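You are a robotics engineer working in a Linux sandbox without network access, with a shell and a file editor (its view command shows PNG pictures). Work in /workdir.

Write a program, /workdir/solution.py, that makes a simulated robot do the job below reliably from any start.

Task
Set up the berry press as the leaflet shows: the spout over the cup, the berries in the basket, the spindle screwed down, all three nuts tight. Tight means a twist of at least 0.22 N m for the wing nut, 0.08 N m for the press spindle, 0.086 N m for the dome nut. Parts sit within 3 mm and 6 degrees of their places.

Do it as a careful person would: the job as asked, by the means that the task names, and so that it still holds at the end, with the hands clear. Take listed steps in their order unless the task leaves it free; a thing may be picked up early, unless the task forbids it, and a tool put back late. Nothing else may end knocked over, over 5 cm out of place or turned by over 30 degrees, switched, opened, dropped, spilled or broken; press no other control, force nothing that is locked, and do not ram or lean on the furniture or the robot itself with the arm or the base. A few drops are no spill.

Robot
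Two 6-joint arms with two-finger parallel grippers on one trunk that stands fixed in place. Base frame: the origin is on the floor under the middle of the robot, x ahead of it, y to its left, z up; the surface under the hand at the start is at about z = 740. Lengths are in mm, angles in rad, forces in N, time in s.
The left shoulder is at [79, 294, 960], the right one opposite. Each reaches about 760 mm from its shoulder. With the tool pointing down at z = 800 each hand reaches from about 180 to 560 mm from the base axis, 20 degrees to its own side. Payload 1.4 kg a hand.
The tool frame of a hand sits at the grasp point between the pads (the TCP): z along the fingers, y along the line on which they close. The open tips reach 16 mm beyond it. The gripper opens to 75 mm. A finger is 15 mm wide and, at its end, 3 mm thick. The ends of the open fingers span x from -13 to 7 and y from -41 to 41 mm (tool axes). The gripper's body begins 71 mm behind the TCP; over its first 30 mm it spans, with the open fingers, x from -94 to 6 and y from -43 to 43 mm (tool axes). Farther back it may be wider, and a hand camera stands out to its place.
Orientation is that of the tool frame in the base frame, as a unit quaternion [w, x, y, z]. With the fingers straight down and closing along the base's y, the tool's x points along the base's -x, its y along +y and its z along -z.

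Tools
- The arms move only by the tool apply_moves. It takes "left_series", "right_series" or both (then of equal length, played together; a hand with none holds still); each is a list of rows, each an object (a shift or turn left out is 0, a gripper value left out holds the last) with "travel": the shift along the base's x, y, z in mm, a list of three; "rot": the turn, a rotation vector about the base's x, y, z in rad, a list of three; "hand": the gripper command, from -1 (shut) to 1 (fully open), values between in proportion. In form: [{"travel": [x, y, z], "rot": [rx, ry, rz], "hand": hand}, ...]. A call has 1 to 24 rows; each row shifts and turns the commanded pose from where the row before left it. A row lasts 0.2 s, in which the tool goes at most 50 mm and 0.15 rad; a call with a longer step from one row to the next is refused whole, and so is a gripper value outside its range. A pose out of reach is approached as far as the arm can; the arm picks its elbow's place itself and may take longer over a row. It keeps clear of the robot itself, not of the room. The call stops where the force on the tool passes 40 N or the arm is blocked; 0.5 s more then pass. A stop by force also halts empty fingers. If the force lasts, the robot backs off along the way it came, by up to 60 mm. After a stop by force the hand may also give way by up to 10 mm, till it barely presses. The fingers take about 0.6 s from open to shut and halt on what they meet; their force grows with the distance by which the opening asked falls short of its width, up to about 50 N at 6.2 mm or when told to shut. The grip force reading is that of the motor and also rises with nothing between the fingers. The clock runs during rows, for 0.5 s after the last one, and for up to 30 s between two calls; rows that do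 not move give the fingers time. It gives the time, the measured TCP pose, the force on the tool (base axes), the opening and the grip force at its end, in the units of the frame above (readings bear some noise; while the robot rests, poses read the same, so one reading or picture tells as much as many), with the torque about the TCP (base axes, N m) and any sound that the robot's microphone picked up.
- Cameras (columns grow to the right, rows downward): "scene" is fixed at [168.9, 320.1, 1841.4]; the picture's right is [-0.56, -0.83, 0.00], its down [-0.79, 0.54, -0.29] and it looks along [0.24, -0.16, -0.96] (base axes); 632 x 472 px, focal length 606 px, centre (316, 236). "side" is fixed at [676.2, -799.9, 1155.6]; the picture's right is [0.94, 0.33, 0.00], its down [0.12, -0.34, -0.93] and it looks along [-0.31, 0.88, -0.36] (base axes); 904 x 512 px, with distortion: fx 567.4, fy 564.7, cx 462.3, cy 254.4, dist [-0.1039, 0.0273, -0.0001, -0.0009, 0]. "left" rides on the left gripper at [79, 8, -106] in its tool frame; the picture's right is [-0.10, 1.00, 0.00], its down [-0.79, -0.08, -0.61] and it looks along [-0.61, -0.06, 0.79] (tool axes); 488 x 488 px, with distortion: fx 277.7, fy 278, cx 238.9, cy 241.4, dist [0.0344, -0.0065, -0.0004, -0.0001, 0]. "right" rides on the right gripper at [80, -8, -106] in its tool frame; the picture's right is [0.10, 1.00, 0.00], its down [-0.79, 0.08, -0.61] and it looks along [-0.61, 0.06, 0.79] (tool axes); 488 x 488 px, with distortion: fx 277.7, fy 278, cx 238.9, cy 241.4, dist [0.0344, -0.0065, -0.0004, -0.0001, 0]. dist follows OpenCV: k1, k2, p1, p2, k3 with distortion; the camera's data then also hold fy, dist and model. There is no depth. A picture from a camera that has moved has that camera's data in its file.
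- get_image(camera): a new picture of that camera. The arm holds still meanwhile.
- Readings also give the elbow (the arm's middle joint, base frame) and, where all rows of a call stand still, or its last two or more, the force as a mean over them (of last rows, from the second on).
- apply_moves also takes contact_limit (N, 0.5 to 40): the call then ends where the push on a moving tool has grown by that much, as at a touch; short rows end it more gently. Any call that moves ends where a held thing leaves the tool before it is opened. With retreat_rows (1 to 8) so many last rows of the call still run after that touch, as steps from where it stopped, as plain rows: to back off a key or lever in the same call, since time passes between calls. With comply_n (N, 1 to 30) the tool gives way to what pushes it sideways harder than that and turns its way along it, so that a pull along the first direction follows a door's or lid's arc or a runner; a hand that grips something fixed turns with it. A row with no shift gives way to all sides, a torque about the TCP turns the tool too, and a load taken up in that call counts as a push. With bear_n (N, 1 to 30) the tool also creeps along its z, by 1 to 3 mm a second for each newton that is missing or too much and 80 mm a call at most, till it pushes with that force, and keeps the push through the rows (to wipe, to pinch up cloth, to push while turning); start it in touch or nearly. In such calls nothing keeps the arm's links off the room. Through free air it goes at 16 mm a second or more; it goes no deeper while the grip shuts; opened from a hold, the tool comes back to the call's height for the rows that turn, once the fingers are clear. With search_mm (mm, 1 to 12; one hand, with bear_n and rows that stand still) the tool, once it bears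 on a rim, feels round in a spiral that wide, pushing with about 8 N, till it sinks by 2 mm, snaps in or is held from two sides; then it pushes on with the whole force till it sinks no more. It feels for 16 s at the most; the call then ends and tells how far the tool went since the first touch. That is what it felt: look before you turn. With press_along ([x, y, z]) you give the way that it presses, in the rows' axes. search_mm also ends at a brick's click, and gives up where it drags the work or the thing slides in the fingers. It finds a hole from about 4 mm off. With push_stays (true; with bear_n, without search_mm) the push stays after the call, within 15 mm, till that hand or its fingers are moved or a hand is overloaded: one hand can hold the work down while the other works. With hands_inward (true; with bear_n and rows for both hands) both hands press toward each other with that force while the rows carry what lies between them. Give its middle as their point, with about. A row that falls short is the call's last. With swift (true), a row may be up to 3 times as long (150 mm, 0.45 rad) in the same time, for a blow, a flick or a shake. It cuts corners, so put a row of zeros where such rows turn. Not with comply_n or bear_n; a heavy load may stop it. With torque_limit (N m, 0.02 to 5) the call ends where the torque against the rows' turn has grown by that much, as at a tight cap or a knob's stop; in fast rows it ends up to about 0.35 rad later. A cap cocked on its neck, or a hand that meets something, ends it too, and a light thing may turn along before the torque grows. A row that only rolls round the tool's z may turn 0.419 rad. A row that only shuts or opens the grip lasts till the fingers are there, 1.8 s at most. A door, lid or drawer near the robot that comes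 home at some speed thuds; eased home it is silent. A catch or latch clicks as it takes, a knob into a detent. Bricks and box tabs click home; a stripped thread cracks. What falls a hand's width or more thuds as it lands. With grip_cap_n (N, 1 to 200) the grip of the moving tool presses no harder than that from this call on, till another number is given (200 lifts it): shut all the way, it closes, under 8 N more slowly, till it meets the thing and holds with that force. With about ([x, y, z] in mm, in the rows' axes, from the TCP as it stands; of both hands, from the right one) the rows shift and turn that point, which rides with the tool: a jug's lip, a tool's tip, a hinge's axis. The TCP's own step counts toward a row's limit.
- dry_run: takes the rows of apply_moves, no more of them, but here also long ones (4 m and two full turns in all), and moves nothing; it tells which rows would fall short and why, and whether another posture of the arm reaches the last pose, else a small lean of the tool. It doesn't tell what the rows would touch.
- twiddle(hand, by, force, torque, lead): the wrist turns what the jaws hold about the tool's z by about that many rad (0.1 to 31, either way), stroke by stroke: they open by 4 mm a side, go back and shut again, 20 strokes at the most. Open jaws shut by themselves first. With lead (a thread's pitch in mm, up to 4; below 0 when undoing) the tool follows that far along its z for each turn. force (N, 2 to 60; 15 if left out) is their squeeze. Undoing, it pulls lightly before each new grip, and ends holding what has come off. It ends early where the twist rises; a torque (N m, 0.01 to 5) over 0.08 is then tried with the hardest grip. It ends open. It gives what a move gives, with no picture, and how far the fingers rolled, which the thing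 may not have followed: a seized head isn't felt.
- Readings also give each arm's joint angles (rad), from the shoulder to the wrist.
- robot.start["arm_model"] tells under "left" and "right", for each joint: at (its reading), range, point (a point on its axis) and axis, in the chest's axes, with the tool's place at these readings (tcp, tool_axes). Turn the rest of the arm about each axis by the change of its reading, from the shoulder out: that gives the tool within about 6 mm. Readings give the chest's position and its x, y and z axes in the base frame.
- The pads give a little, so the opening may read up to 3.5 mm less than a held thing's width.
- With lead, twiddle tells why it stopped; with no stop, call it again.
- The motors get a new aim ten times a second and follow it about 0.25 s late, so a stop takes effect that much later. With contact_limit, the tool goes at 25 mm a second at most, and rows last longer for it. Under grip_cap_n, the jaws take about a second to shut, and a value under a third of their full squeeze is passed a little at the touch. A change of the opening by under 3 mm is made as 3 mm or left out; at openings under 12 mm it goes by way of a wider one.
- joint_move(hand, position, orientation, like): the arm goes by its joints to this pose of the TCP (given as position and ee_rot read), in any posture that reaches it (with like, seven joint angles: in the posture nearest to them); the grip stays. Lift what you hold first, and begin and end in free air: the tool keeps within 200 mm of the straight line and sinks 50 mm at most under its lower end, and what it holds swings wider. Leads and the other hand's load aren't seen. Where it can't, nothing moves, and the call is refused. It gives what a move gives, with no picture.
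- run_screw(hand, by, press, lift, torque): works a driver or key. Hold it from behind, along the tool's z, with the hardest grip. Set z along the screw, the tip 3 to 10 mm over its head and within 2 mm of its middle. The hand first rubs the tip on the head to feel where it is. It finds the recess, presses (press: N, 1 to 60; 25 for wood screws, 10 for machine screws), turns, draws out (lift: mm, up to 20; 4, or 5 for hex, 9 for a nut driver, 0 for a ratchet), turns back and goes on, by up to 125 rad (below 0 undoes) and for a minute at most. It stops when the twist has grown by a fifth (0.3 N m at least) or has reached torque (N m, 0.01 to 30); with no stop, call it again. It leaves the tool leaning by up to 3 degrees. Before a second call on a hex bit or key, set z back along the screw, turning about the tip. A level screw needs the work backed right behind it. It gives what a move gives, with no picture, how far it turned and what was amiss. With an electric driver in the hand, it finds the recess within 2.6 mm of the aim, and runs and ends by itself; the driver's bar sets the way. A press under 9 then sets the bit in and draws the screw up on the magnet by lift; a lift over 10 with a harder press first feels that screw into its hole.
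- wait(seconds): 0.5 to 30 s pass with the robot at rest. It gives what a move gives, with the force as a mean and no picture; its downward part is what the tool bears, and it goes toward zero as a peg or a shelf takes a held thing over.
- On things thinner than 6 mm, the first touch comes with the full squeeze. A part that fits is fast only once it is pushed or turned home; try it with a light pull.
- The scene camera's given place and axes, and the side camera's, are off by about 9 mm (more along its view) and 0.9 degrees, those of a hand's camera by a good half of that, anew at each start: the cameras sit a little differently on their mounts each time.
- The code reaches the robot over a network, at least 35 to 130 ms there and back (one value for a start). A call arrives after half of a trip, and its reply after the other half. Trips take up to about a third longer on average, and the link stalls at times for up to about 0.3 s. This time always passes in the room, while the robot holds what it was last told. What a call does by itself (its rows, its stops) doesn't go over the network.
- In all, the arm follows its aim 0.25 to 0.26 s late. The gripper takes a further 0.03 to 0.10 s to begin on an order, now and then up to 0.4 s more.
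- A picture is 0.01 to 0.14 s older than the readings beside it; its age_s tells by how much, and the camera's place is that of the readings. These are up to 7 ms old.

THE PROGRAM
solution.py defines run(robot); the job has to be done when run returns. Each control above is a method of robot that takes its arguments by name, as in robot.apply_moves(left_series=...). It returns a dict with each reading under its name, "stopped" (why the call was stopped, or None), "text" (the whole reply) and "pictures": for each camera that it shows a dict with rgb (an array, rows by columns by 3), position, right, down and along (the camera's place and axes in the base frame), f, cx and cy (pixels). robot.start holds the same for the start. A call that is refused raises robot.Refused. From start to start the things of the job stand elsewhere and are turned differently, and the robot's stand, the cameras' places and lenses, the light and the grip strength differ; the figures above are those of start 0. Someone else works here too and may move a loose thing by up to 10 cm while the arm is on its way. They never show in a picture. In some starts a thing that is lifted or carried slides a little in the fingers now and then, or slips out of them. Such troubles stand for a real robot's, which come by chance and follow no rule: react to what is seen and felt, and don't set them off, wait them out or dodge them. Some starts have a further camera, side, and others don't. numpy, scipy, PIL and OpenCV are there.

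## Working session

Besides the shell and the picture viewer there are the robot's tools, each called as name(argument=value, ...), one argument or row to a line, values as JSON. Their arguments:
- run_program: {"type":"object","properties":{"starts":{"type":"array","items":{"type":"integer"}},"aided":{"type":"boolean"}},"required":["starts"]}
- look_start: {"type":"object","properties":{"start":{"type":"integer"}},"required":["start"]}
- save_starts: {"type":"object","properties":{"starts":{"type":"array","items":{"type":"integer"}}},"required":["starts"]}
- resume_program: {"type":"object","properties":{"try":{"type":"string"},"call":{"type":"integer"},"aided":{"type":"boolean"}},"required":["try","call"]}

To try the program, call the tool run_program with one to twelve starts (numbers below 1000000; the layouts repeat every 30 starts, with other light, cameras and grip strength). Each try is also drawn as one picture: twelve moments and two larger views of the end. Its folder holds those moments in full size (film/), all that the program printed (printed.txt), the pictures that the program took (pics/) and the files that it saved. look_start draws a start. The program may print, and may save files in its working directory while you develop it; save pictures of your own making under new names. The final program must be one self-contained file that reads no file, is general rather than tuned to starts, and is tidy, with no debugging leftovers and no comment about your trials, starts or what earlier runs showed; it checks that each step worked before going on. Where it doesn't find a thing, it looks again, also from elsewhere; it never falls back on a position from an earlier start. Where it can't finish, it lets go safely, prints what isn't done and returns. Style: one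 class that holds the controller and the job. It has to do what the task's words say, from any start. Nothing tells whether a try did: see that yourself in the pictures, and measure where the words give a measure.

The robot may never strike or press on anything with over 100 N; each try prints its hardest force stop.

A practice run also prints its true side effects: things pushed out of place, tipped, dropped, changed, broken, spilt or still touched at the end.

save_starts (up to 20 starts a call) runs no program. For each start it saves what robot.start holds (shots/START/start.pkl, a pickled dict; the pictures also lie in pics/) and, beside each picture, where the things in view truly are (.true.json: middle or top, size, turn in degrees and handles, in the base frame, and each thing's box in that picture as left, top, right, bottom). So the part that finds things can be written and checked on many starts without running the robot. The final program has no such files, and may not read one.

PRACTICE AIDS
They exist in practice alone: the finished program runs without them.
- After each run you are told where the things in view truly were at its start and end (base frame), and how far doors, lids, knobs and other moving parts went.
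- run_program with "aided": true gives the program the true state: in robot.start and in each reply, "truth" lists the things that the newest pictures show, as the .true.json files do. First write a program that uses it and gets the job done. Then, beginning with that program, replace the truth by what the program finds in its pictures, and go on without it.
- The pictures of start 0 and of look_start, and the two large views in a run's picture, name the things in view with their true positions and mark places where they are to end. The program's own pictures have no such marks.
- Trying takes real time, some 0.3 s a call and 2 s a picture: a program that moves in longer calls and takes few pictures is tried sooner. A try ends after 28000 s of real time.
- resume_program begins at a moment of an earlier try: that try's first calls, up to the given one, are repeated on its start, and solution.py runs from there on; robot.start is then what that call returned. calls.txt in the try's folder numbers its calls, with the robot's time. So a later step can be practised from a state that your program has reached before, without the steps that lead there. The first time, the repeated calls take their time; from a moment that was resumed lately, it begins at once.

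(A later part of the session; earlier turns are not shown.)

```bash
cd /workdir && cat src/p7_handle.py src/p8_screw.py
```

```text
    # ------------------------------------------------------------ taking and putting down

    def take(self, arm, part, grip, grasp):
        """Takes a part; grasp is the tool's pose in its frame. Returns False if it lies too unlike what was planned for."""
        lift, planned = part.lift(grip) * UP, self.pose_of(part)
        self.make_way(arm)
        for _ in range(3):
            self.travel(arm, shifted(self.pose_of(part) @ grasp, lift), grip.open)
            T = self.pinpoint(arm, part)
            if T is None:
                part.trust = 0
                raise Trouble("the %s is not where it was" % part.name)
            if norm(offset(T, planned) * (1, 1, 0, 0, 0, 100)) > 20 or arm.slack(T @ grasp) < 0:
                return False
            miss = offset(shifted(T @ grasp, lift), arm.tool())
            if norm(miss[:2]) < 12 and norm(miss[3:]) < 0.2:
                break
        ray = unit(T[:3, 3] - (arm.tool() @ arm.mount)[:3, 3])
        lead = self.straight(arm, arm.tool(), shifted(T @ grasp, 0.6 * lift), 15)
        lead += [arm.solve(shifted(T @ grasp, h * UP)) for h in np.arange(0.6 * lift[2] - 8, 14, -8)]
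        if grip.grounded and part.seat is None:
            self.peck(arm, T @ grasp, 8, lead)
            error = self.depth_error(ray, arm.tool()[2, 3] - (T @ grasp)[2, 3], 3)
            T = shifted(T, error)
            dbg("   touch", error)
            if norm(offset(arm.tool(), T @ grasp)[:2]) > 2:
                self.peck(arm, T @ grasp)
        else:
            self.land(arm, T @ grasp, lead, 2.5)
        self.pick_up(arm, part, grip, T, grasp)
        return True

    def pick_up(self, arm, part, grip, T, grasp):
        """Shuts the fingers on a part at the pose T, and lifts it."""
        dbg("   at grasp", show(offset(arm.tool(), T @ grasp)))
        self.fingers(arm, 0, grip.squeeze)
        dbg("   gap", arm.gap, show(offset(arm.tool(), T @ grasp)), self.force(arm))
        if not grip.fits(arm.gap):
            part.trust = 0
            raise Trouble("the fingers missed the " + part.name)
        held = inv(arm.tool()) @ T
        arm.load, arm.grip, part.spot, part.seat = part, grip, None, None
        arm.load_pose = arm.load_guess = shifted(held, (0, -(held @ grasp)[1, 3], 0))
        self.rise(arm, 0.5 * part.lift(grip))

    def feel_load(self, arm, view):
        """Finds from a picture how the load sits between the fingers, in which it may have slid."""
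        part, tool = arm.load, arm.tool()
        across = unit(tool[:3, 1] * (1, 1, 0))
        axes = np.transpose([np.cross(across, UP), across, UP])
        guess, turn = tool @ arm.load_guess, 0.02 if part.turns < 24 else 0.001
        T, share = self.refit(view, part, guess, (2, 0.7, 0.6 if arm.grip.grounded else 1.2), 0.02, turn, axes)
        poses = [turned(guess, tool[:3, 3], angle * tool[:3, 1]) for angle in np.arange(-24, 25, 3) * DEG * (part.kind != "berries")]
        found = view.search(part.solids, poses, disc_of_shifts(12, 1.2) @ axes[:, [0, 2, 1]].T, self.screens(view, part, guess))
        slid, slid_share = self.refit(view, part, found[0][1], (1.5, 0.7, 1.5), 0.04, turn, axes) if found else (T, 0)
        if slid_share > max(1.2 * share, part.enough) + 0.07:
            dbg("   SLID", show(offset(slid, guess)))
            arm.load_pose = arm.load_guess = inv(tool) @ slid
        elif share > part.enough:
            arm.load_pose = inv(tool) @ T

    def let_go(self, arm, spare, rise):
        """Opens the fingers and lifts the hand off. Returns the pose at which the part was left."""
        T = self.pose_of(arm.load)
        for _ in range(3):
            self.fingers(arm, min(arm.grip.width + spare, 75))
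            if arm.gap > arm.grip.width + 4:
                arm.load = None
                self.rise(arm, rise)
                return T
            self.rise(arm, 6)
        raise Trouble("the fingers do not let go of the " + arm.load.name)

    def put_down(self, arm, T, tool):
        """Sets the load on the table at the pose T, with the tool at about this pose."""
        part = arm.load
        self.travel(arm, shifted(tool, 18 * UP))
        self.feel_load(arm, self.look(arm))
        spot = *(T @ inv(part.rest))[:2, 3], yaw_of(self.pose_of(part) @ inv(part.rest))
        goal = flat(*spot) @ part.rest @ inv(arm.load_pose)
        self.slide(arm, shifted(goal, -5 * UP), 6)
        dbg("   put", show(offset(arm.tool(), goal)), self.force(arm))
        left = self.let_go(arm, arm.grip.spare, part.lift(arm.grip)) @ inv(part.rest)
        part.spot = np.array([*left[:2, 3], yaw_of(left)])
        self.unsettle(part, 5, 0.1)

    def set_down(self, arm):
        """Puts the load on the best free spot that the hand can reach as it holds it."""
        part, grip = arm.load, copy(arm.grip)
        grip.grasps, grip.strains = (part.alike @ inv(arm.load_pose))[None], np.zeros(1)
        spots, spot_costs = self.free_spots(part)
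        for height in (0, 4, 10, 20):
            poses = shifted(spots, height * UP)
            costs = self.hold_costs(arm, grip, poses, part.lift(grip))[:, 0]
            for i in np.argsort(costs.min(1) + spot_costs)[:150]:
                option = self.clear_hold(arm, part, poses[i], grip.grasps[0], costs[i], part.lift(grip), grip.open)
                if option:
                    return self.put_down(arm, spots[i], option[1])
        raise Trouble("there is no place to put the %s down" % part.name)

    def set_aside(self, part, keep_out):
        """Moves a part to a free spot outside these outlines."""
        leg = self.plan_carry(part, {arm: (np.zeros(len(part.grip.grasps)), {}) for arm in self.arms}, keep_out)
        dbg("ASIDE", part.name, leg.arm.name, leg.place[:3, 3])
        if self.take(leg.arm, part, leg.grip, leg.grasp):
            self.put_down(leg.arm, leg.place, leg.tool)

    # ------------------------------------------------------------ fitting

    def seat_for(self, part):
        """Where in the frame a part is to end."""
        return pose(p=np.add(part.step.place, self.parts[part.step.on].seat[:3, 3] if part.step.on else 0))

    def end_holds(self, part):
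        """For each arm, the costs and the holds with which it can let go of a part at its place."""
        step = part.step
        yaws = np.arange(0, PI, 15 * DEG) if part.kind == "wing" else [0]
        poses = [self.pose_of(self.frame) @ self.seat_for(part) @ pose(rot_z(yaw), step.release * UP) for yaw in yaws]
        return {arm: self.clear_holds(arm, part, part.grip, poses, step.entry - step.release + 15, part.grip.width + 9,
                                      -CATCH * (part.kind in THREADS)) for arm in self.arms}

    def fetch(self, part):
        """Takes a part, by way of the table where need be. Returns the arm, and the part's turn in the frame."""
        for _ in range(9):
            _, arm, grip, grasp, T, tool, last = self.plan_carry(part, self.end_holds(part))
            dbg("PLAN", part.name, arm.name, "last" if last else T[:3, 3], "lean %.0f %.0f" % tuple(np.arctan2(-t[2, 0], -t[2, 2]) / DEG for t in (self.pose_of(part) @ grasp, tool)), arm.solve(tool), self.robot.t)
            arm.tried.append(self.pose_of(part) @ grasp)
            taken = self.take(arm, part, grip, grasp)
            arm.tried.pop()
            if taken:
                arm.tried.append(tool)
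                if last:
                    return arm, yaw_of(inv(self.pose_of(self.frame)) @ tool @ inv(grasp))
                self.put_down(arm, T, tool)
                arm.tried.pop()
        raise Trouble("the %s could not be brought to the frame" % part.name)

    def visit_press(self, arm, goal, gap=None):
        """Takes the tool to the pose goal by the frame, and makes sure that the frame is there."""
        goal = inv(self.pose_of(self.frame)) @ goal
        self.make_way(arm)
        self.travel(arm, self.pose_of(self.frame) @ goal, gap)
        if self.sight(arm, self.look(arm), self.frame, hopeless=0.25) is None:
            self.find_again([self.frame])
            self.make_way(arm)
            self.travel(arm, self.pose_of(self.frame) @ goal, gap)

    def look_at_press(self, arm, name=None):
        """Finds the frame in a new picture, and the named part on it. Returns the view and the frame's pose."""
        view = self.look(arm)
        frame = self.sight(arm, view, self.frame)
        frame = self.pose_of(self.frame) if frame is None else frame
        if name:
            part = self.parts[name]
            T, share = self.refit(view, part, frame @ part.seat, (1.2, 1.2, 0.5), 0.005, 0.01 if part.turns < 24 else 0.001)
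            if share > 0.3:
                part.seat[:2, 3] = (inv(frame) @ T)[:2, 3]
        return view, frame

    def aim_at_seat(self, arm, yaw):
        """From a new picture, the tool's pose that has the load on its seat with this turn."""
        view, frame = self.look_at_press(arm, arm.load.step.on)
        self.feel_load(arm, view)
        return frame @ self.seat_for(arm.load) @ pose(rot_z(yaw)) @ inv(arm.load_pose)

    def line_up(self, arm, yaw):
        """Hovers with the load over what takes it. Returns the tool's pose for the seat."""
        height = arm.load.step.entry + 11
        tool = self.pose_of(self.frame) @ self.seat_for(arm.load) @ pose(rot_z(yaw)) @ inv(arm.load_pose)
        self.visit_press(arm, shifted(tool, height * UP))
        for _ in range(3):
            tool = self.aim_at_seat(arm, yaw)
            miss = offset(shifted(tool, height * UP), arm.tool())
            dbg("   line up", show(miss))
            if norm(miss[:2]) < 4 and norm(miss[3:]) < 0.035 and abs(miss[2]) < 6:
                break
            self.follow(arm, [arm.solve(shifted(tool, (height + h) * UP)) for h in (7, 4, 1.5, 0)])
        return tool

    def peck(self, arm, rim, depth=5, lead=()):
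        """Comes straight down from a little above the pose rim, and bears lightly on what is there."""
        now = arm.tool()
        if now[2, 3] < rim[2, 3] + 6:
            self.follow(arm, [arm.solve(shifted(now, h * UP)) for h in np.arange(rim[2, 3] - now[2, 3] + 9, 0, -6)[::-1]])
            self.resync(arm)
            lead = self.straight(arm, arm.tool(), shifted(rim, 12 * UP), 15)
        self.follow(arm, [*lead, *(arm.solve(shifted(rim, h * UP)) for h in (11, 7, 4, 1.5, -0.5, -0.6 * depth, -depth))])

    @staticmethod
    def depth_error(ray, height, doubt):
        """How far off a thing is that was felt this much higher than seen, given the doubt about its depth along ray."""
        height, spread = np.clip(height, -7, 7), doubt ** 2 * ray[2] * ray
        return np.append(spread[:2] * height / (spread[2] + 0.7), height)

    def wiggle(self, arm, radius):
        """Presses the load down lightly while it circles and rocks a little."""
        T, centre, path = arm.tool(), self.pose_of(arm.load)[:3, 3], []
        for k in range(1, 18):
            u = min(k / 8, (17 - k) / 3, 1) * rot_z(k * 2 * PI / 6.5)[:, 0]
            path.append(arm.solve(shifted(turned(T, centre, 1.5 * DEG * u), radius * u)))
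        self.follow(arm, path, force=-3 * UP)

    def sink(self, arm, z):
        """Lowers the load till the tool is at this height or goes no farther."""
        for _ in range(4):
            before = arm.tool()[2, 3]
            if before < z + 0.5:
                break
            self.slide(arm, shifted(arm.tool(), (z - before - 3) * UP), 6)
            if arm.tool()[2, 3] > z + 0.5:
                self.wiggle(arm, 1.5)
            dbg("   sink", arm.tool()[2, 3] - z, self.force(arm))
            if arm.tool()[2, 3] > before - 1:
                break

    def work_in(self, arm, yaw):
        """Feels the load into what takes it, and turns it onto its thread if it has one."""
        part, step = arm.load, arm.load.step
        tool = self.line_up(arm, yaw)
        ray = unit(self.pose_of(part)[:3, 3] - (arm.tool() @ arm.mount)[:3, 3])
        ahead = unit(ray * (1, 1, 0))
        way = step.entry - step.release
        margin = min(way / 2, 2 * step.play)
        for a, b in SEARCH:
            self.peck(arm, shifted(tool, step.entry * UP + a * ahead + b * np.cross(UP, ahead)))
            x = offset(arm.tool(), tool)
            if part.kind == "berries":
                self.slide(arm, shifted(tool, step.release * UP), 6)
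            elif way:
                self.wiggle(arm, 3)
                if arm.tool()[2, 3] < tool[2, 3] + step.entry - margin:
                    self.sink(arm, tool[2, 3] + step.release)
            dbg("   work in", a, b, show(x)[:3], show(offset(arm.tool(), tool)), "entry", step.entry, self.force(arm))
            tool = self.aim_at_seat(arm, yaw)
            miss = offset(arm.tool(), tool)
            dbg("   seen", show(miss))
            sunk = way and miss[2] < step.release + margin
            if part.kind in THREADS:
                if norm(miss[:2]) < (8 if sunk else 3) and self.catch_thread(arm):
                    return
            elif sunk and norm(miss[:2]) < max(step.play + 1.2, way / 3):
                return
            if miss[2] > step.entry - 3:
                tool = shifted(tool, self.depth_error(ray, miss[2] - step.entry, 2 if part.size < 30 else 1))
        raise Trouble("the %s does not go in" % part.name)

    def inspect(self, part, arm=None):
        """Looks at a part on the frame, first from where this arm is. Returns how far it lies from its seat.

        That is a shift, a lean and a turn. A part that isn't seen from any side counts as lost.
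        """
        spread, turn = (0.5, 0.5, 3) if part.kind in THREADS else (1.5, 1.5, 2), 0.03 if part.turns < 24 else 0.001
        marks, eyes = apply(self.pose_of(part), part.cloud[::9]), []
        for k in range(4):
            if k or not arm:
                arm = self.go_look(marks, np.ones(len(marks)), eyes)[0]
            view, frame = self.look_at_press(arm)
            T = frame @ part.seat
            if part.kind == "berries":
                seen = view.shows_colour(part, grid_of(shifted(T, 38 * UP), 14, 14, 2), self.screens(view, part, T))
            else:
                T, share = self.refit(view, part, T, spread, 0.015, turn)
                if share < 0.7 and part.kind not in THREADS:
                    askew, askew_share = view.fit_askew(part.solids, T, turn, self.screens(view, part, T))
                    dbg("   askew %.2f %.2f" % (share, askew_share), show(offset(askew, T)))
                    if askew_share > share + 0.25:
                        T, share = askew, askew_share
                seen = share > part.enough
            if part.kind == "pan":
                seen &= any(score > SPOUT for score, _ in view.spout_turns(part, T, 0.02, self.screens(view, part, T)))
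            if seen:
                seat = inv(frame) @ T
                part.seat, part.trust = pose(rot_z(yaw_of(seat)), seat[:3, 3]), SURE
                dbg("   SEAT", part.name, show(np.r_[offset(seat, self.seat_for(part))[:3], lean_of(seat), 0, yaw_of(seat)]))
                return np.append(offset(seat, self.seat_for(part))[:3], (lean_of(seat), yaw_of(seat)))
        self.lose(part)
        raise Trouble("the %s is not seen in its place" % part.name)

    def sits_right(self, part, arm=None):
        """Whether a part without a thread is seen to be home in its seat."""
        *aside, height, lean, turn = self.inspect(part, arm)
        centred = norm(aside) < max(part.step.play + 1.2, part.step.entry / 3)
        return centred and height < 2.5 and lean < 4 * DEG and (part.turns > 1 or abs(turn) < 3.2 * DEG)

    # ------------------------------------------------------------ screwing

    @staticmethod
    def arc(arm, T, centre, start, end, step=0.14):
        """Readings that turn the pose T about the upright through centre, from one angle to another."""
        angles = np.linspace(start, end, int(abs(end - start) / step) + 2)[1:]
        return [arm.solve(turned(T, centre, angle * UP)) for angle in angles]

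    def swing(self, arm, part, T, centre):
        """The longest run of angles, as (low, high), through which the hand at T can turn about centre."""
        angles = np.arange(-120, 121, 5) * DEG + wrap(arm.bearing(centre) - yaw_of(T) - PI)
        tools = np.array([turned(T, centre, a * UP) for a in angles])
        able = np.minimum(arm.slack(tools), arm.slack(shifted(tools, 10 * UP))) > 0.035
        if able.any():
            able[able] = self.room(arm, arm.solve(tools[able]), part.grip.width + 20, [part], False) > 0
        runs = [run for run in np.split(np.arange(len(able)), np.flatnonzero(np.diff(able)) + 1) if able[run[0]]]
        return tuple(angles[max(runs, key=len)[[0, -1]]]) if runs else (0, 0)

    def room_to_catch(self, arm, yaw):
        """The turn nearest to yaw from which the hand can screw its load on a little."""
        T = self.pose_of(self.frame) @ self.seat_for(arm.load) @ pose(rot_z(yaw), arm.load.step.release * UP)
        low, high = self.swing(arm, arm.load, T @ inv(arm.load_pose), T[:3, 3])
        return yaw + np.clip(0, low + CATCH, high)

    def stays_put(self, arm):
        """Whether the load stays where it is under a light pull."""
        before = arm.q
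        self.follow(arm, [before] * 3, force=7 * UP)
        rise = arm.tool()[2, 3] - arm.tool(before)[2, 3]
        dbg("   pull", rise)
        if rise < STAYS:
            self.follow(arm, [before] * 3)
        return rise < STAYS

    def catch_thread(self, arm):
        """Turns the load on a little. Returns whether it has taken on its thread."""
        self.follow(arm, self.arc(arm, arm.tool(), self.pose_of(arm.load)[:3, 3], 0, -CATCH, 0.1), force=-2.5 * UP)
        return self.stays_put(arm)

    def screwing_hold(self, part):
        """The arm and the hold that turn a part farthest in a stroke, and the angles of that stroke."""
        options, T = [], self.pose_of(part)
        for arm, lean in product(self.arms, np.array([15, 10, 20, 5, 26, 33]) * DEG):
            tool = T @ pinch(THREADS[part.kind].grip * UP, 0, lean, 3)
            low, high = self.swing(arm, part, tool, T[:3, 3])
            options.append((min(high - low, 205 * DEG) - abs(lean - 15 * DEG), arm, tool, low, high))
        return max(options, key=lambda option: option[0])[1:]

    def stroke(self, arm, thread, hold, centre, start, end, push):
        """Turns the gripped part from one angle toward another. Returns the angle reached, and whether it's tight.

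        The twist that the robot reads holds its joints' friction too, so it has to be well above the one asked for.
        """
        angle, firm = start, 0
        while angle > end + 0.03:
            path = self.arc(arm, hold, centre, angle, end, 0.2)
            stopped = self.send(arm, self.commands(arm, path, -push * UP), torque_limit=0.07 + 0.5 * thread.tight, swift=True)
            angle = angle + wrap(yaw_of(arm.tool()) - yaw_of(hold) - angle + PI / 2) - PI / 2 if stopped else end
            dbg("   stroke %.0f %.0f" % (angle / DEG, end / DEG), self.twist(arm), stopped and stopped[:70], arm.tool()[2, 3] - hold[2, 3])
            if not stopped and self.twist(arm) < 0.17:
                break
            for step in range(16):
                self.follow(arm, self.arc(arm, hold, centre, angle, angle - 0.05, 0.03), force=-push * UP)
                angle -= 0.05
                dbg("      step", self.twist(arm))
                firm += self.twist(arm) > 1.3 * thread.tight + 0.13
                if firm > 3 or self.twist(arm) > thread.tight + 0.4:
                    return angle, True
                if not firm and (angle < end - 0.1 or step > 1 and self.twist(arm) < 0.13):
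                    break
        return angle, False

    def screw_down(self, part):
        """Turns a part that has taken on its thread, stroke by stroke, till it is tight on its seat."""
        thread, seat = THREADS[part.kind], self.seat_for(part)
        arm, hold, low, high = self.screwing_hold(part)
        dbg("SCREW", part.name, arm.name, "lean %.0f" % (lean_of(hold) / DEG - 180), low / DEG, high / DEG)
        if part.kind == "wing":
            low = (low + high - PI) / 2
        first = part.seat
        grasp = inv(self.pose_of(part)) @ hold
        yaw, angle = 0.0, None
        for stroke in range(int((first[2, 3] - seat[2, 3] + 5) / thread.pitch * 2 * PI / np.clip(high - low, 1, PI)) + 4):
            start = min(low + 0.15 + (yaw - low - 0.15) % PI, high) if part.kind == "wing" else high
            if angle is None:
                T = self.pose_of(self.frame) @ pose(first[:3, :3], part.seat[:3, 3])
                self.visit_press(arm, shifted(turned(T @ grasp, T[:3, 3], start * UP), 25 * UP), thread.open)
                frame = self.look_at_press(arm)[1]
            T = frame @ pose(first[:3, :3], part.seat[:3, 3])
            hold, centre = T @ grasp, T[:3, 3]
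            if angle is not None:
                self.follow(arm, self.arc(arm, shifted(hold, 4 * UP), centre, angle, start, 0.35), swift=True)
            self.land(arm, turned(hold, centre, start * UP), tolerance=2.5)
            self.fingers(arm, 0)
            dbg("   regrip", arm.gap, self.robot.t)
            if not part.grip.fits(arm.gap):
                raise Trouble("the fingers missed the " + part.name)
            angle, tight = self.stroke(arm, thread, hold, centre, start, low, 2 * (stroke < 2))
            yaw = angle
            z = max(part.seat[2, 3] - (start - angle) / (2 * PI) * thread.pitch, seat[2, 3])
            part.seat = pose(first[:3, :3] @ rot_z(yaw), (*seat[:2, 3], z))
            self.fingers(arm, thread.open)
            if arm.calls > 8:
                self.resync(arm)
            if tight:
                self.rise(arm, 35)
                dbg("   count", z - seat[2, 3])
                if min(z - seat[2, 3], self.inspect(part, arm)[2]) < 2:
                    part.seat = pose(first[:3, :3] @ rot_z(yaw), seat[:3, 3])
                    return
                angle = None
        self.rise(arm, 35)
        part.caught = self.inspect(part, arm)[2] < part.step.release - 2
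        raise Trouble("the %s does not get tight" % part.name)
```

```bash
cd /workdir && cat src/p9_drag.py src/pb_job.py
```

```text
    # ------------------------------------------------------------ moving the frame

    @staticmethod
    def beam_points(spots):
        """The posts and the press axis of a frame at each of these spots, as complex numbers."""
        return (spots[..., :2] @ (1, 1j))[..., None] + np.exp(1j * spots[..., 2:]) * (-POST_X, 0, POST_X)

    def overreach(self, spots):
        """How far a frame at each of these spots stands beyond where the hands can screw on it."""
        distances = np.min([np.abs(self.beam_points(spots) - complex(*arm.base[:2])) for arm in self.arms], 0)
        return (distances - (437, 475, 437)).max(-1)

    def crowding(self, part, spots):
        """How much too near a frame at each of these spots stands to a part, or to the nearer arm's way there."""
        here = complex(*part.spot[:2])
        base = min((complex(*arm.base[:2]) for arm in self.arms), key=lambda base: abs(here - base))
        points = (self.beam_points(spots) - here) * abs(base - here) / (base - here)
        aside = np.abs(points - np.clip(points.real, 0, max(abs(base - here) - 330, 0)))
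        return np.maximum(135 - np.abs(points), 75 - aside).max(-1)

    @staticmethod
    def towed(spot, post, heading, length):
        """The spots of a frame whose post at this x is drawn so far this way: it follows like a trailer."""
        hitch = np.array([post, 15.0])
        bend = wrap(spot[2] + np.arctan2(hitch[1], hitch[0]) - heading)
        yaw = spot[2] - bend + 2 * np.arctan(np.tan(bend / 2) * np.exp(-length / 170))
        x = spot[0] + post * (np.cos(spot[2]) - np.cos(yaw)) + length * np.cos(heading)
        y = spot[1] + post * (np.sin(spot[2]) - np.sin(yaw)) + length * np.sin(heading)
        return np.where(np.abs(bend)[..., None] < 115 * DEG, np.stack([x, y, yaw], -1), np.nan)

    @staticmethod
    def post_hold(arm, point):
        return pinch(np.array([point[0], point[1], TABLE + 108]), arm.bearing(point), 40 * DEG, 9)

    def plan_pulls(self, measure):
        """The cheapest series of pulls that makes a measure of the frame's spot negative, and the parts in its way."""
        loose = [part for part in self.standing([self.frame]) if part.seat is None]
        outlines = [part.footprint(self.pose_of(part)) for part in loose]
        rims, firsts = np.vstack(outlines) @ (1, 1j), np.cumsum([0, *map(len, outlines[:-1])])
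        prices = np.array([3 if self.can_take(part) else 1e3 for part in loose])
        plate, feet = np.array(BASE_PLATE), np.array([80, -80, 40j, -55j])
        headings, lengths = np.meshgrid(np.arange(0, 2 * PI, 12 * DEG), np.arange(0, 261, 20.0), indexing="ij")
        beam, best = [(0.0, self.frame.spot, np.zeros(len(loose), bool), [])], (np.inf,)
        for _ in range(3):
            options = []
            for (cost, spot, cleared, pulls), post in product(beam, (-POST_X, POST_X)):
                spots = self.towed(spot, post, headings, lengths)
                middle, turn = spots[..., :2] @ (1, 1j), np.exp(1j * spots[..., 2])
                gaps = np.minimum.reduceat(outside(plate, planar((rims - middle[..., None]) * turn[..., None].conj())), firsts, -1)
                struck = cleared | np.logical_or.accumulate(gaps < np.minimum(gaps[:, :1] - 2, 8 + lengths[..., None] / 10), 1)
                brink = outside(self.area, planar(middle[..., None] + turn[..., None] * feet)).max(-1)
                rear = (middle[..., None] + turn[..., None] * (plate @ (1, 1j))).real.min(-1) - STAND[0]
                able = (brink < np.maximum(brink[:, :1], -2)) & (rear > np.minimum(rear[:, :1] - 1, 45))
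                able[:, 0] = True
                shortfall = measure(spots)
                costs = cost + 1.5 + lengths / 80 + (struck & ~cleared) @ prices
                for arm in self.arms:
                    way = np.abs(middle + turn * post - complex(*arm.base[:2]))
                    within = np.logical_and.accumulate(able & (way > 260) & (way < 615), 1) & (lengths > 30)
                    hopes = np.where(within, costs + np.maximum(shortfall + 25, 0) / 12, np.inf)
                    for i, k in enumerate(hopes.argmin(1)):
                        pull = Pull(arm, post, headings[i, k], lengths[i, k], spots[i, :k + 1])
                        options.append((hopes[i, k], shortfall[i, k], costs[i, k], spots[i, k], struck[i, k], pulls + [pull]))
            beam = []
            for hope, shortfall, *state in sorted(options, key=lambda option: option[0]):
                if hope > 500 or len(beam) == 25:
                    break
                if self.can_pull(state[3][-1]):
                    beam.append(state)
                    if shortfall < -8 and hope < best[0]:
                        best = hope, state[3], [part for part, hit in zip(loose, state[2]) if hit]
        if len(best) == 1:
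            raise Trouble("there is no way to draw the frame")
        spot, self.frame.spot = self.frame.spot, best[1][-1].spots[-1]
        blocked = [part for part, price in zip(loose, prices) if price < 10 and not self.can_take(part)]
        self.frame.spot = spot
        return best[1], best[2] + blocked

    def can_pull(self, pull):
        """Whether the hand and the arm have room at both ends of a pull, and for the commands that run ahead of it."""
        for spot in pull.spots[[0, -1]]:
            frame = flat(*spot)
            tool = self.post_hold(pull.arm, apply(frame, (pull.post, 0, 0)))
            seated = [part for part in self.standing() if part.seat is not None]
            extra = [(self.frame, frame)] + [(part, frame @ part.seat) for part in seated]
            balls = np.vstack([moved_balls(tool, hand_balls(40)), pull.arm.chain(pull.arm.solve(tool))[1]])
            if pull.arm.slack(tool) < 0.05 or self.clearance(balls, [self.frame, *seated], extra).min() < 4:
                return False
        return (ROBOT.distance(balls[:, :3] + 70 * rot_z(pull.heading)[:, 0]) > balls[:, 3]).all()

    def draw(self, pull):
        """Takes the frame by a post, eases its weight and draws it along."""
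        arm, way, length = pull.arm, rot_z(pull.heading)[:, 0], min(pull.length, 140)
        self.visit_press(arm, shifted(self.post_hold(arm, apply(self.pose_of(self.frame), (pull.post, 0, 0))), 50 * UP), 44)
        post = apply(self.look_at_press(arm)[1], (pull.post, 0, 0))
        start = self.post_hold(arm, post)
        self.land(arm, start, self.straight(arm, arm.tool(), shifted(start, 14 * UP), 15), 4)
        self.fingers(arm, 0)
        force, done, stopped = 10 * UP, 0.0, None
        while not stopped and 9 < arm.gap < 18 and done < length - 6 and norm(force[:2]) < 24:
            goal = self.post_hold(arm, post + min(done + 15, length + 4) * way)
            stopped = self.lean_on(arm, arm.solve(goal), force)
            miss = offset(goal, arm.tool())[:3] * (1, 1, 0)
            force = force + 0.12 * miss + 0.18 * (miss @ way) * way
            done = offset(self.post_hold(arm, post + done * way), arm.tool())[:3] @ -way + done
            dbg("   draw %.0f" % done, force, miss, self.force(arm))
        for _ in range(2):
            self.lean_on(arm, arm.q, 0)
        self.fingers(arm, 44)
        self.frame.spot = self.towed(self.frame.spot, pull.post, pull.heading, done)
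        self.unsettle(self.frame, 12, 0.15)
        self.rise(arm, 50)
        self.look_at_press(arm)
        if done < 15:
            raise Trouble("the frame does not follow")

    def lean_on(self, arm, q, force):
        """Eases the commands over to those that hold the readings q with this force. Returns why it stopped, if it did."""
        return self.send(arm, np.linspace(arm.inverse(arm.command), q + arm.push(q, force), 4)[1:])

    def move_frame(self, measure):
        """Draws the frame till a measure of its spot is negative, after setting aside what lies in its way."""
        for _ in range(16):
            if measure(self.frame.spot) < 0:
                return
            pulls, in_way = self.plan_pulls(measure)
            dbg("PULLS", self.frame.spot, [(p.arm.name, p.post, round(p.heading / DEG), p.length) for p in pulls], [p.name for p in in_way])
            if in_way:
                rim = self.frame.footprint(pose()) * 1.3 @ (1, 1j)
                self.set_aside(in_way[0], [planar(pull.spots[:, :2] @ [[1], [1j]] + np.exp(1j * pull.spots[:, 2:]) * rim).reshape(-1, 2)
                                           for pull in pulls])
            else:
                self.draw(pulls[0])
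        raise Trouble("the frame does not get where it is needed")

    # ------------------------------------------------------------ the steps

    def arrange(self, part):
        """Moves the frame if a part's step needs it. The yoke covers the posts, so its step is the last chance."""
        last = part.name == "yoke"
        for each in self.standing() if last else [part]:
            if each.grips and each.seat is None and not self.can_take(each):
                self.move_frame(partial(self.crowding, each))
        if last or min(costs.min() for costs, _ in self.end_holds(part).values()) > 3.4:
            self.move_frame(self.overreach)

    def insert(self, part):
        """Brings a part to its place in the frame, and leaves it there; one with a thread has then taken on it."""
        if "yoke" in self.parts:
            self.arrange(part)
        arm, yaw = self.fetch(part)
        self.work_in(arm, self.room_to_catch(arm, yaw) if part.kind in THREADS else yaw)
        self.leave(arm, part.step.release if part.kind in THREADS else 0)
        return arm

    def leave(self, arm, height):
        """Lets go of the load, which is to stay this high over its seat."""
        part = arm.load
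        yaw = yaw_of(inv(self.pose_of(self.frame)) @ self.pose_of(part))
        part.seat, part.caught = self.seat_for(part) @ pose(rot_z(yaw), height * UP), part.kind in THREADS
        self.let_go(arm, 14 if part.caught else 9, 40)

    def recover(self, part):
        """Looks for what is lost; for the part of this step first on its seat, if it was last near that."""
        if part.trust < FOUND and part.spot is not None and self.frame.trust >= FOUND:
            seat = self.seat_for(part) @ pose(p=part.step.release * UP * (part.kind in THREADS))
            if norm(part.spot[:2] - (self.pose_of(self.frame) @ seat)[:2, 3]) < 25:
                part.spot, part.seat = None, seat
        if part.seat is not None and (part.caught or part.trust < FOUND):
            try:
                self.inspect(part)
            except Trouble as trouble:
                print("Trouble:", trouble)
        lost = [each for each in self.parts.values() if each.trust < FOUND and each.seat is None and each.name != "leaflet"]
        if lost:
            self.find_again(lost)

    def mount(self, part):
        """Does the leaflet's step for one part, and checks it."""
        for thing in (self.frame, part):
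            if thing.trust < FOUND:
                raise Trouble("the %s is not found" % thing.name)
        if part.kind in THREADS:
            if not part.caught:
                self.insert(part)
            self.screw_down(part)
        elif part.seat is None or not self.sits_right(part):
            if not self.sits_right(part, self.insert(part)):
                raise Trouble("the %s does not sit right" % part.name)
        part.seat[2, 3] = self.seat_for(part)[2, 3]
        if part.name == "yoke":
            self.frame.solids = self.frame.solids + yoke_solids(SHOULDER)
            del self.parts["yoke"]

    def free_hand(self, arm):
        """After trouble, gets a hand clear of the work, and puts down what it still holds."""
        arm.command = arm.forward(arm.q)
        self.resync(arm)
        part = arm.load
        if part:
            self.fingers(arm, 0, arm.grip.squeeze)
            if arm.gap < 0.35 * arm.grip.width:
                self.lose(part)
        if not arm.load:
            self.fingers(arm, min(arm.gap + 16, 75))
            return self.rise(arm, 30)
        miss = (inv(self.pose_of(self.frame) @ self.seat_for(part)) @ self.pose_of(part))[:3, 3]
        if norm(miss[:2]) < 15 and miss[2] < part.step.entry + 5:
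            if self.stays_put(arm):
                return self.leave(arm, miss[2])
            self.rise(arm, part.step.entry + 10 - miss[2])
        self.set_down(arm)

    def persist(self, step, *parts):
        """Tries a step again after trouble, with the hands freed and whatever is lost sought anew."""
        for arm in self.arms:
            arm.tried = []
        for attempt in range(TRIES):
            try:
                if attempt:
                    for arm in self.arms:
                        self.free_hand(arm)
                    for part in parts:
                        self.recover(part)
                return step(*parts)
            except (Trouble, self.robot.Refused) as trouble:
                print("Trouble:", trouble)
        raise Trouble("%d tries failed" % TRIES)

    def withdraw(self):
        """Leaves both hands empty and clear of the work."""
        for arm in self.arms:
            if arm.load:
                self.free_hand(arm)
        for arm in self.arms:
            self.park(arm)

    def work(self):
        to_do = list(STEPS)
        try:
            self.persist(self.survey)
            while to_do:
                self.persist(self.mount, self.parts[to_do[0]])
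                dbg("DONE", to_do[0], self)
                del to_do[0]
            print("The press is set up.")
        except Trouble as trouble:
            print("Not done: %s (%s)." % (", ".join(to_do), trouble))
        try:
            self.persist(self.withdraw)
        except Trouble:
            print("The hands could not be withdrawn.")


def run(robot):
    BerryPress(robot).work()
```

```bash
cd /workdir && cat src/pa_survey.py && cat dev/build.py dev/t_f.py && cat tmp/ed.py
```

```text
    # ------------------------------------------------------------ finding things

    def finds(self, view, parts, others):
        """What a picture shows of these parts, no two in one place: (odds, weight of the evidence, kind, pose)."""
        grid = grid_of(self.table, *TABLE_HALF + 10, 3)
        contrast, matches = contrasts(view.tints(grid)), []
        for kind in {part.kind: None for part in parts}:
            alike = [part for part in parts if part.kind == kind]
            part = min(alike, key=lambda part: part.trust)
            points = [np.append(each.spot[:2], TABLE) for each in alike
                      if each.spot is not None and view.shown(each, self.pose_of(each), others) > 0.3]
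            reaches = [0.4 * part.radius + 28] * len(points)
            for point in view.blobs(part, grid, contrast, others) if part.trust < SURE else ():
                if all(norm((point - each)[:2]) > 0.3 * part.radius + 15 for each in points):
                    points.append(point)
                    reaches.append(0.6 * part.radius + (30 if kind == "basket" else 8))
            missing = len(alike)
            for point, reach in zip(points, reaches):
                found = view.match(part, point, reach, others) if missing else []
                matches += [(odds, part, T) for odds, T in found if odds > -4]
                missing -= any(odds > 6 for odds, _ in found)
        matches.sort(key=lambda match: -match[0])
        outlines = [cv2.convexHull(view.project(apply(T, part.cloud)).astype(np.float32)) for _, part, T in matches]
        free, finds = np.ones(len(matches), bool), []
        for i, (odds, part, T) in enumerate(matches):
            if not free[i] or odds < -1.5:
                continue
            lead = odds + 2
            for k, (rival, other, place) in enumerate(matches):
                shared = cv2.intersectConvexConvex(outlines[i], outlines[k])[0]
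                if free[k] and shared > 0.4 * min(cv2.contourArea(outlines[i]), cv2.contourArea(outlines[k])):
                    free[k] = False
                    if other is not part or abs(wrap(offset(place, T)[5], 2 * PI / part.yaws)) > 0.3:
                        lead = min(lead, 2 * (odds - rival))
            sharp = min(1, max(1.3, part.radius / 40) / view.grain(T[:3, 3])) * view.shown(part, T, others)
            finds.append((odds, min(lead, 5) * sharp ** 2 + 0.02 * (odds + 2), part.kind, T))
        return finds

    def scan(self, view, arm=None, parts=None):
        """Notes what a picture shows of the things on the table."""
        loads = [each.load for each in self.arms if each.load]
        loose = [part for part in parts or self.parts.values() if part.seat is None and part not in loads]
        others = [(part.solids, self.pose_of(part)) for part in self.standing(loose) + loads]
        for kinds in ROUNDS:
            group, eye = [part for part in loose if part.kind in kinds], inv(view.T)
            screens = {part: self.pose_of(part) for part in group if part.top > 100 and part.spot is not None}
            for odds, weight, kind, T in self.finds(view, group, others) if group else ():
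                T = view.T @ eye @ T
                alike = [part for part in group if part.kind == kind]
                same = [part for part in alike if part.spot is not None and norm(
                    (part.spot_at(T) - part.spot) * (1, 1, 100)) < 20 + 0.1 * part.radius + 10 * view.grain(T[:3, 3])]
                part = max(same, key=lambda part: part.trust) if same else min(alike, key=lambda part: part.trust, default=None)
                dbg("   find", kind, "%.1f" % weight, part and part.name, "same" * len(same), T[:2, 3])
                if part is None or not same and weight < part.trust:
                    continue
                group = [each for each in group if each is not part]
                if not same or part.trust < min(weight, 1):
                    part.spot, part.trust = part.spot_at(T), part.trust * bool(same)
                    self.unsettle(part, 25, 0.15)
                part.trust += weight if arm else min(weight, 1.5)
                if odds > 2 or part.top > 100:
                    screens[part] = T
                if arm and weight > 0.5 and part.name != "leaflet":
                    before = inv(view.T)
                    self.sight(arm, view, part, flat(*part.spot_at(T), (T @ inv(part.rest))[2, 3]) @ part.rest)
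                    screens = {each: view.T @ before @ place for each, place in screens.items()}
            others += [(part.solids, T) for part, T in screens.items()]

    @staticmethod
    def prospects(cameras, points):
        """How likely each of these hand cameras is to make out a thing at each of the points."""
        rays = points - cameras[:, None, :3, 3]
        x, y, z = np.moveaxis(rays @ cameras[:, :3, :3], -1, 0)
        beside_fingers = (np.abs(x) < 0.72 * z) & (y < -0.12 * z) | (np.abs(x) < 0.15 * z) & (y < 0.35 * z)
        distance = norm(rays, axis=2)
        near = np.minimum(np.minimum(distance / 220, 320 / distance), 0.92) ** 1.5
        return (beside_fingers & (y > -0.72 * z)) * near * np.sqrt(np.abs(rays[..., 2]) / distance)

    def go_look(self, points, chances, eyes, arms=None):
        """Takes a hand to where it is likeliest to see a thing that has these chances to be at the points.

        It keeps away from the earlier places of the camera in eyes, and adds the new one.
        Returns the arm, and how well it sees each point.
        """
        tall = [part for part in self.standing() if part.top > 100]
        lowest = TABLE + (90 if len(tall) == 2 else 240)
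        likely = np.argsort(-chances)[:300] if np.sort(chances)[-300:].sum() > 0.8 * chances.sum() else slice(0, None, 4)
        options = []
        for arm in arms or self.arms:
            tools = arm.views[arm.views[:, 2, 3] > lowest]
            cameras = tools @ arm.mount
            fresh = np.prod([1 - 0.9 * np.exp(-(norm(cameras[:, :3, 3] - eye, axis=1) / 120) ** 2) for eye in eyes], 0)
            fresh = fresh * (1 - norm(tools[:, :3, 3] - arm.tool()[:3, 3], axis=1) / 3000) * np.exp(-arm.wariness(tools))
            options += zip(self.prospects(cameras, points[likely]) @ chances[likely] * fresh, fresh, [arm] * len(tools), tools)
        best = (0,)
        for hope, fresh, arm, T in sorted(options, key=lambda option: -option[0]):
            if hope < 1.15 * best[0] or hope == 0:
                break
            if self.room(arm, [arm.solve(T)], 75).min() < 35:
                continue
            eye = apply(T, arm.mount[:3, 3])
            shown = self.prospects((T @ arm.mount)[None], points)[0] * ~ROBOT.hides(points, eye)
            for part in tall:
                back = inv(self.pose_of(part))
                local = apply(back, points)
                shown *= ~hidden(part.solids, local, apply(back, eye)) | (norm(local, axis=1).max() < part.size)
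            best = max(best, (shown[likely] @ chances[likely] * fresh, arm, T, shown, eye), key=lambda option: option[0])
        if len(best) == 1:
            raise Trouble("no hand can look there")
        _, arm, T, shown, eye = best
        eyes.append(eye)
        self.make_way(arm)
        arm.tried.append(T)
        self.travel(arm, T, None if arm.load else 75)
        arm.tried.pop()
        return arm, shown

    def locate(self, parts, looks):
        """Looks from place after place till these parts are surely found."""
        points = grid_of(shifted(self.table, 12 * UP), *TABLE_HALF - 15, 20).reshape(-1, 3)
        unseen, eyes = 1.0 * (self.clearance(np.c_[points, 0 * points[:, 0]], self.parts.values()) > 0), []
        for _ in range(looks):
            chances = 0
            for part in parts:
                if part.trust < (1 if part.name == "leaflet" else SURE):
                    chances += unseen / len(points) * (1 if part.spot is None else 0.2)
                    if part.spot is not None:
                        variance = self.covariance[part.slot, part.slot][0, 0] + 400 + 0.2 * part.radius ** 2
                        bell = np.exp(-0.5 * ((points[:, :2] - part.spot[:2]) ** 2).sum(1) / variance)
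                        chances += np.sqrt(unseen) * bell / (bell.sum() + 1e-9)
            if not np.any(chances):
                return
            arm, shown = self.go_look(points, chances, eyes)
            dbg("LOOK", arm.name, eyes[-1], self.robot.t, {p.name: round(p.trust, 1) for p in parts if p.trust < SURE})
            self.scan(self.look(arm), arm)
            unseen *= 1 - shown

    def overview(self):
        """Parks both hands, and scans the scene camera's picture."""
        for arm in sorted(self.arms, key=lambda arm: -arm.side * arm.tool()[1, 3]):
            self.park(arm)
        self.scan(View(self.robot.get_image(camera="scene")["pictures"]["scene"]))

    def survey(self):
        """Finds everything on the table, and calibrates the hands' cameras and the arms on the way."""
        frame = self.frame
        self.scan(View(self.robot.start["pictures"]["scene"]), parts=[frame, self.parts["leaflet"]])
        self.overview()
        for arm in self.arms:
            self.find_mount(arm)
        if frame.trust < 1:
            self.locate([frame], 20)
        if frame.trust < 1:
            raise Trouble("the frame is not found")
        before = frame.spot.copy()
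        marks = [(x, 0, z) for x in (-POST_X, POST_X) for z in (20, 160)] + [(0, RING_Y, 15), (0, 0, PLATTER)]
        for arm in self.arms:
            eyes = []
            for _ in range(3):
                self.go_look(apply(self.pose_of(frame), marks), np.ones(len(marks)), eyes, [arm])
                self.scan(self.look(arm), arm, [frame])
            dbg("CAL", arm.errors / DEG, frame.spot)
        error = (frame.spot - before) * (1, 1, 0)
        self.table = shifted(self.table, error)
        for part in self.standing([frame]):
            part.spot += error
        self.locate(list(self.parts.values()), 24)
        corners = apply(self.table, [(*corner, 0) for corner in (TABLE_HALF - 35) * list(product((-1, 1), repeat=2))])
        self.area = np.vstack([corners[:, :2], *[part.footprint(self.pose_of(part)) for part in self.standing() if part.trust > SURE]])

    def lose(self, part):
        """Notes that a part has left a hand or its seat, and may be anywhere near."""
        T = self.pose_of(part)
        dbg("LOST", part.name, T[:3, 3])
        for arm in self.arms:
            arm.load = None if arm.load is part else arm.load
        part.spot, part.seat, part.trust, part.caught = np.append(T[:2, 3], yaw_of(T)), None, 0, False

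    def find_again(self, parts):
        """Looks for parts that aren't where they were thought to be."""
        for part in parts:
            part.trust = 0
            self.unsettle(part, 60, 1)
        self.overview()
        self.locate(parts, 14)
import glob,sys
src=''.join(open(f).read() for f in sorted(glob.glob('/workdir/src/p*.py')))
open('/workdir/dev/core.py','w').write(src)
if len(sys.argv)>1 and sys.argv[1]=='final':
    open('/workdir/solution.py','w').write(src)
elif len(sys.argv)>1:
    open('/workdir/solution.py','w').write(src+'\n'+open('/workdir/dev/hooks.py').read()+'\n'+open(sys.argv[1]).read())

def run(robot):
    robot = Counting(robot); j = BerryPress(robot)
    _survey = j.survey
    def survey():
        _survey(); save_state(j, 'survey')
        print('SPOTS', {p.name: (None if p.spot is None else p.spot.round(1).tolist(), round(p.trust, 1)) for p in j.parts.values()})
    j.survey = survey
    try:
        j.work()
    except Exception:
        print('CRASH', traceback.format_exc())
    print('END t', robot.t, 'cpu', time.process_time(), 'calls', robot.n)
import re,glob,os
os.chdir('/workdir')
def path(p): return p if '/' in p else glob.glob('/workdir/src/%s*.py'%p)[0]
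def sub(p,a,b,n=1):
    p=path(p); s=open(p).read(); assert s.count(a)>=1,(p,a); open(p,'w').write(s.replace(a,b) if n==0 else s.replace(a,b,n))
def between(p,a,b,new):
    p=path(p); s=open(p).read(); assert a in s,(p,a); i=s.index(a); assert not b or b in s[i:],(p,b); k=s.index(b,i) if b else len(s); open(p,'w').write(s[:i]+new+s[k:])
```

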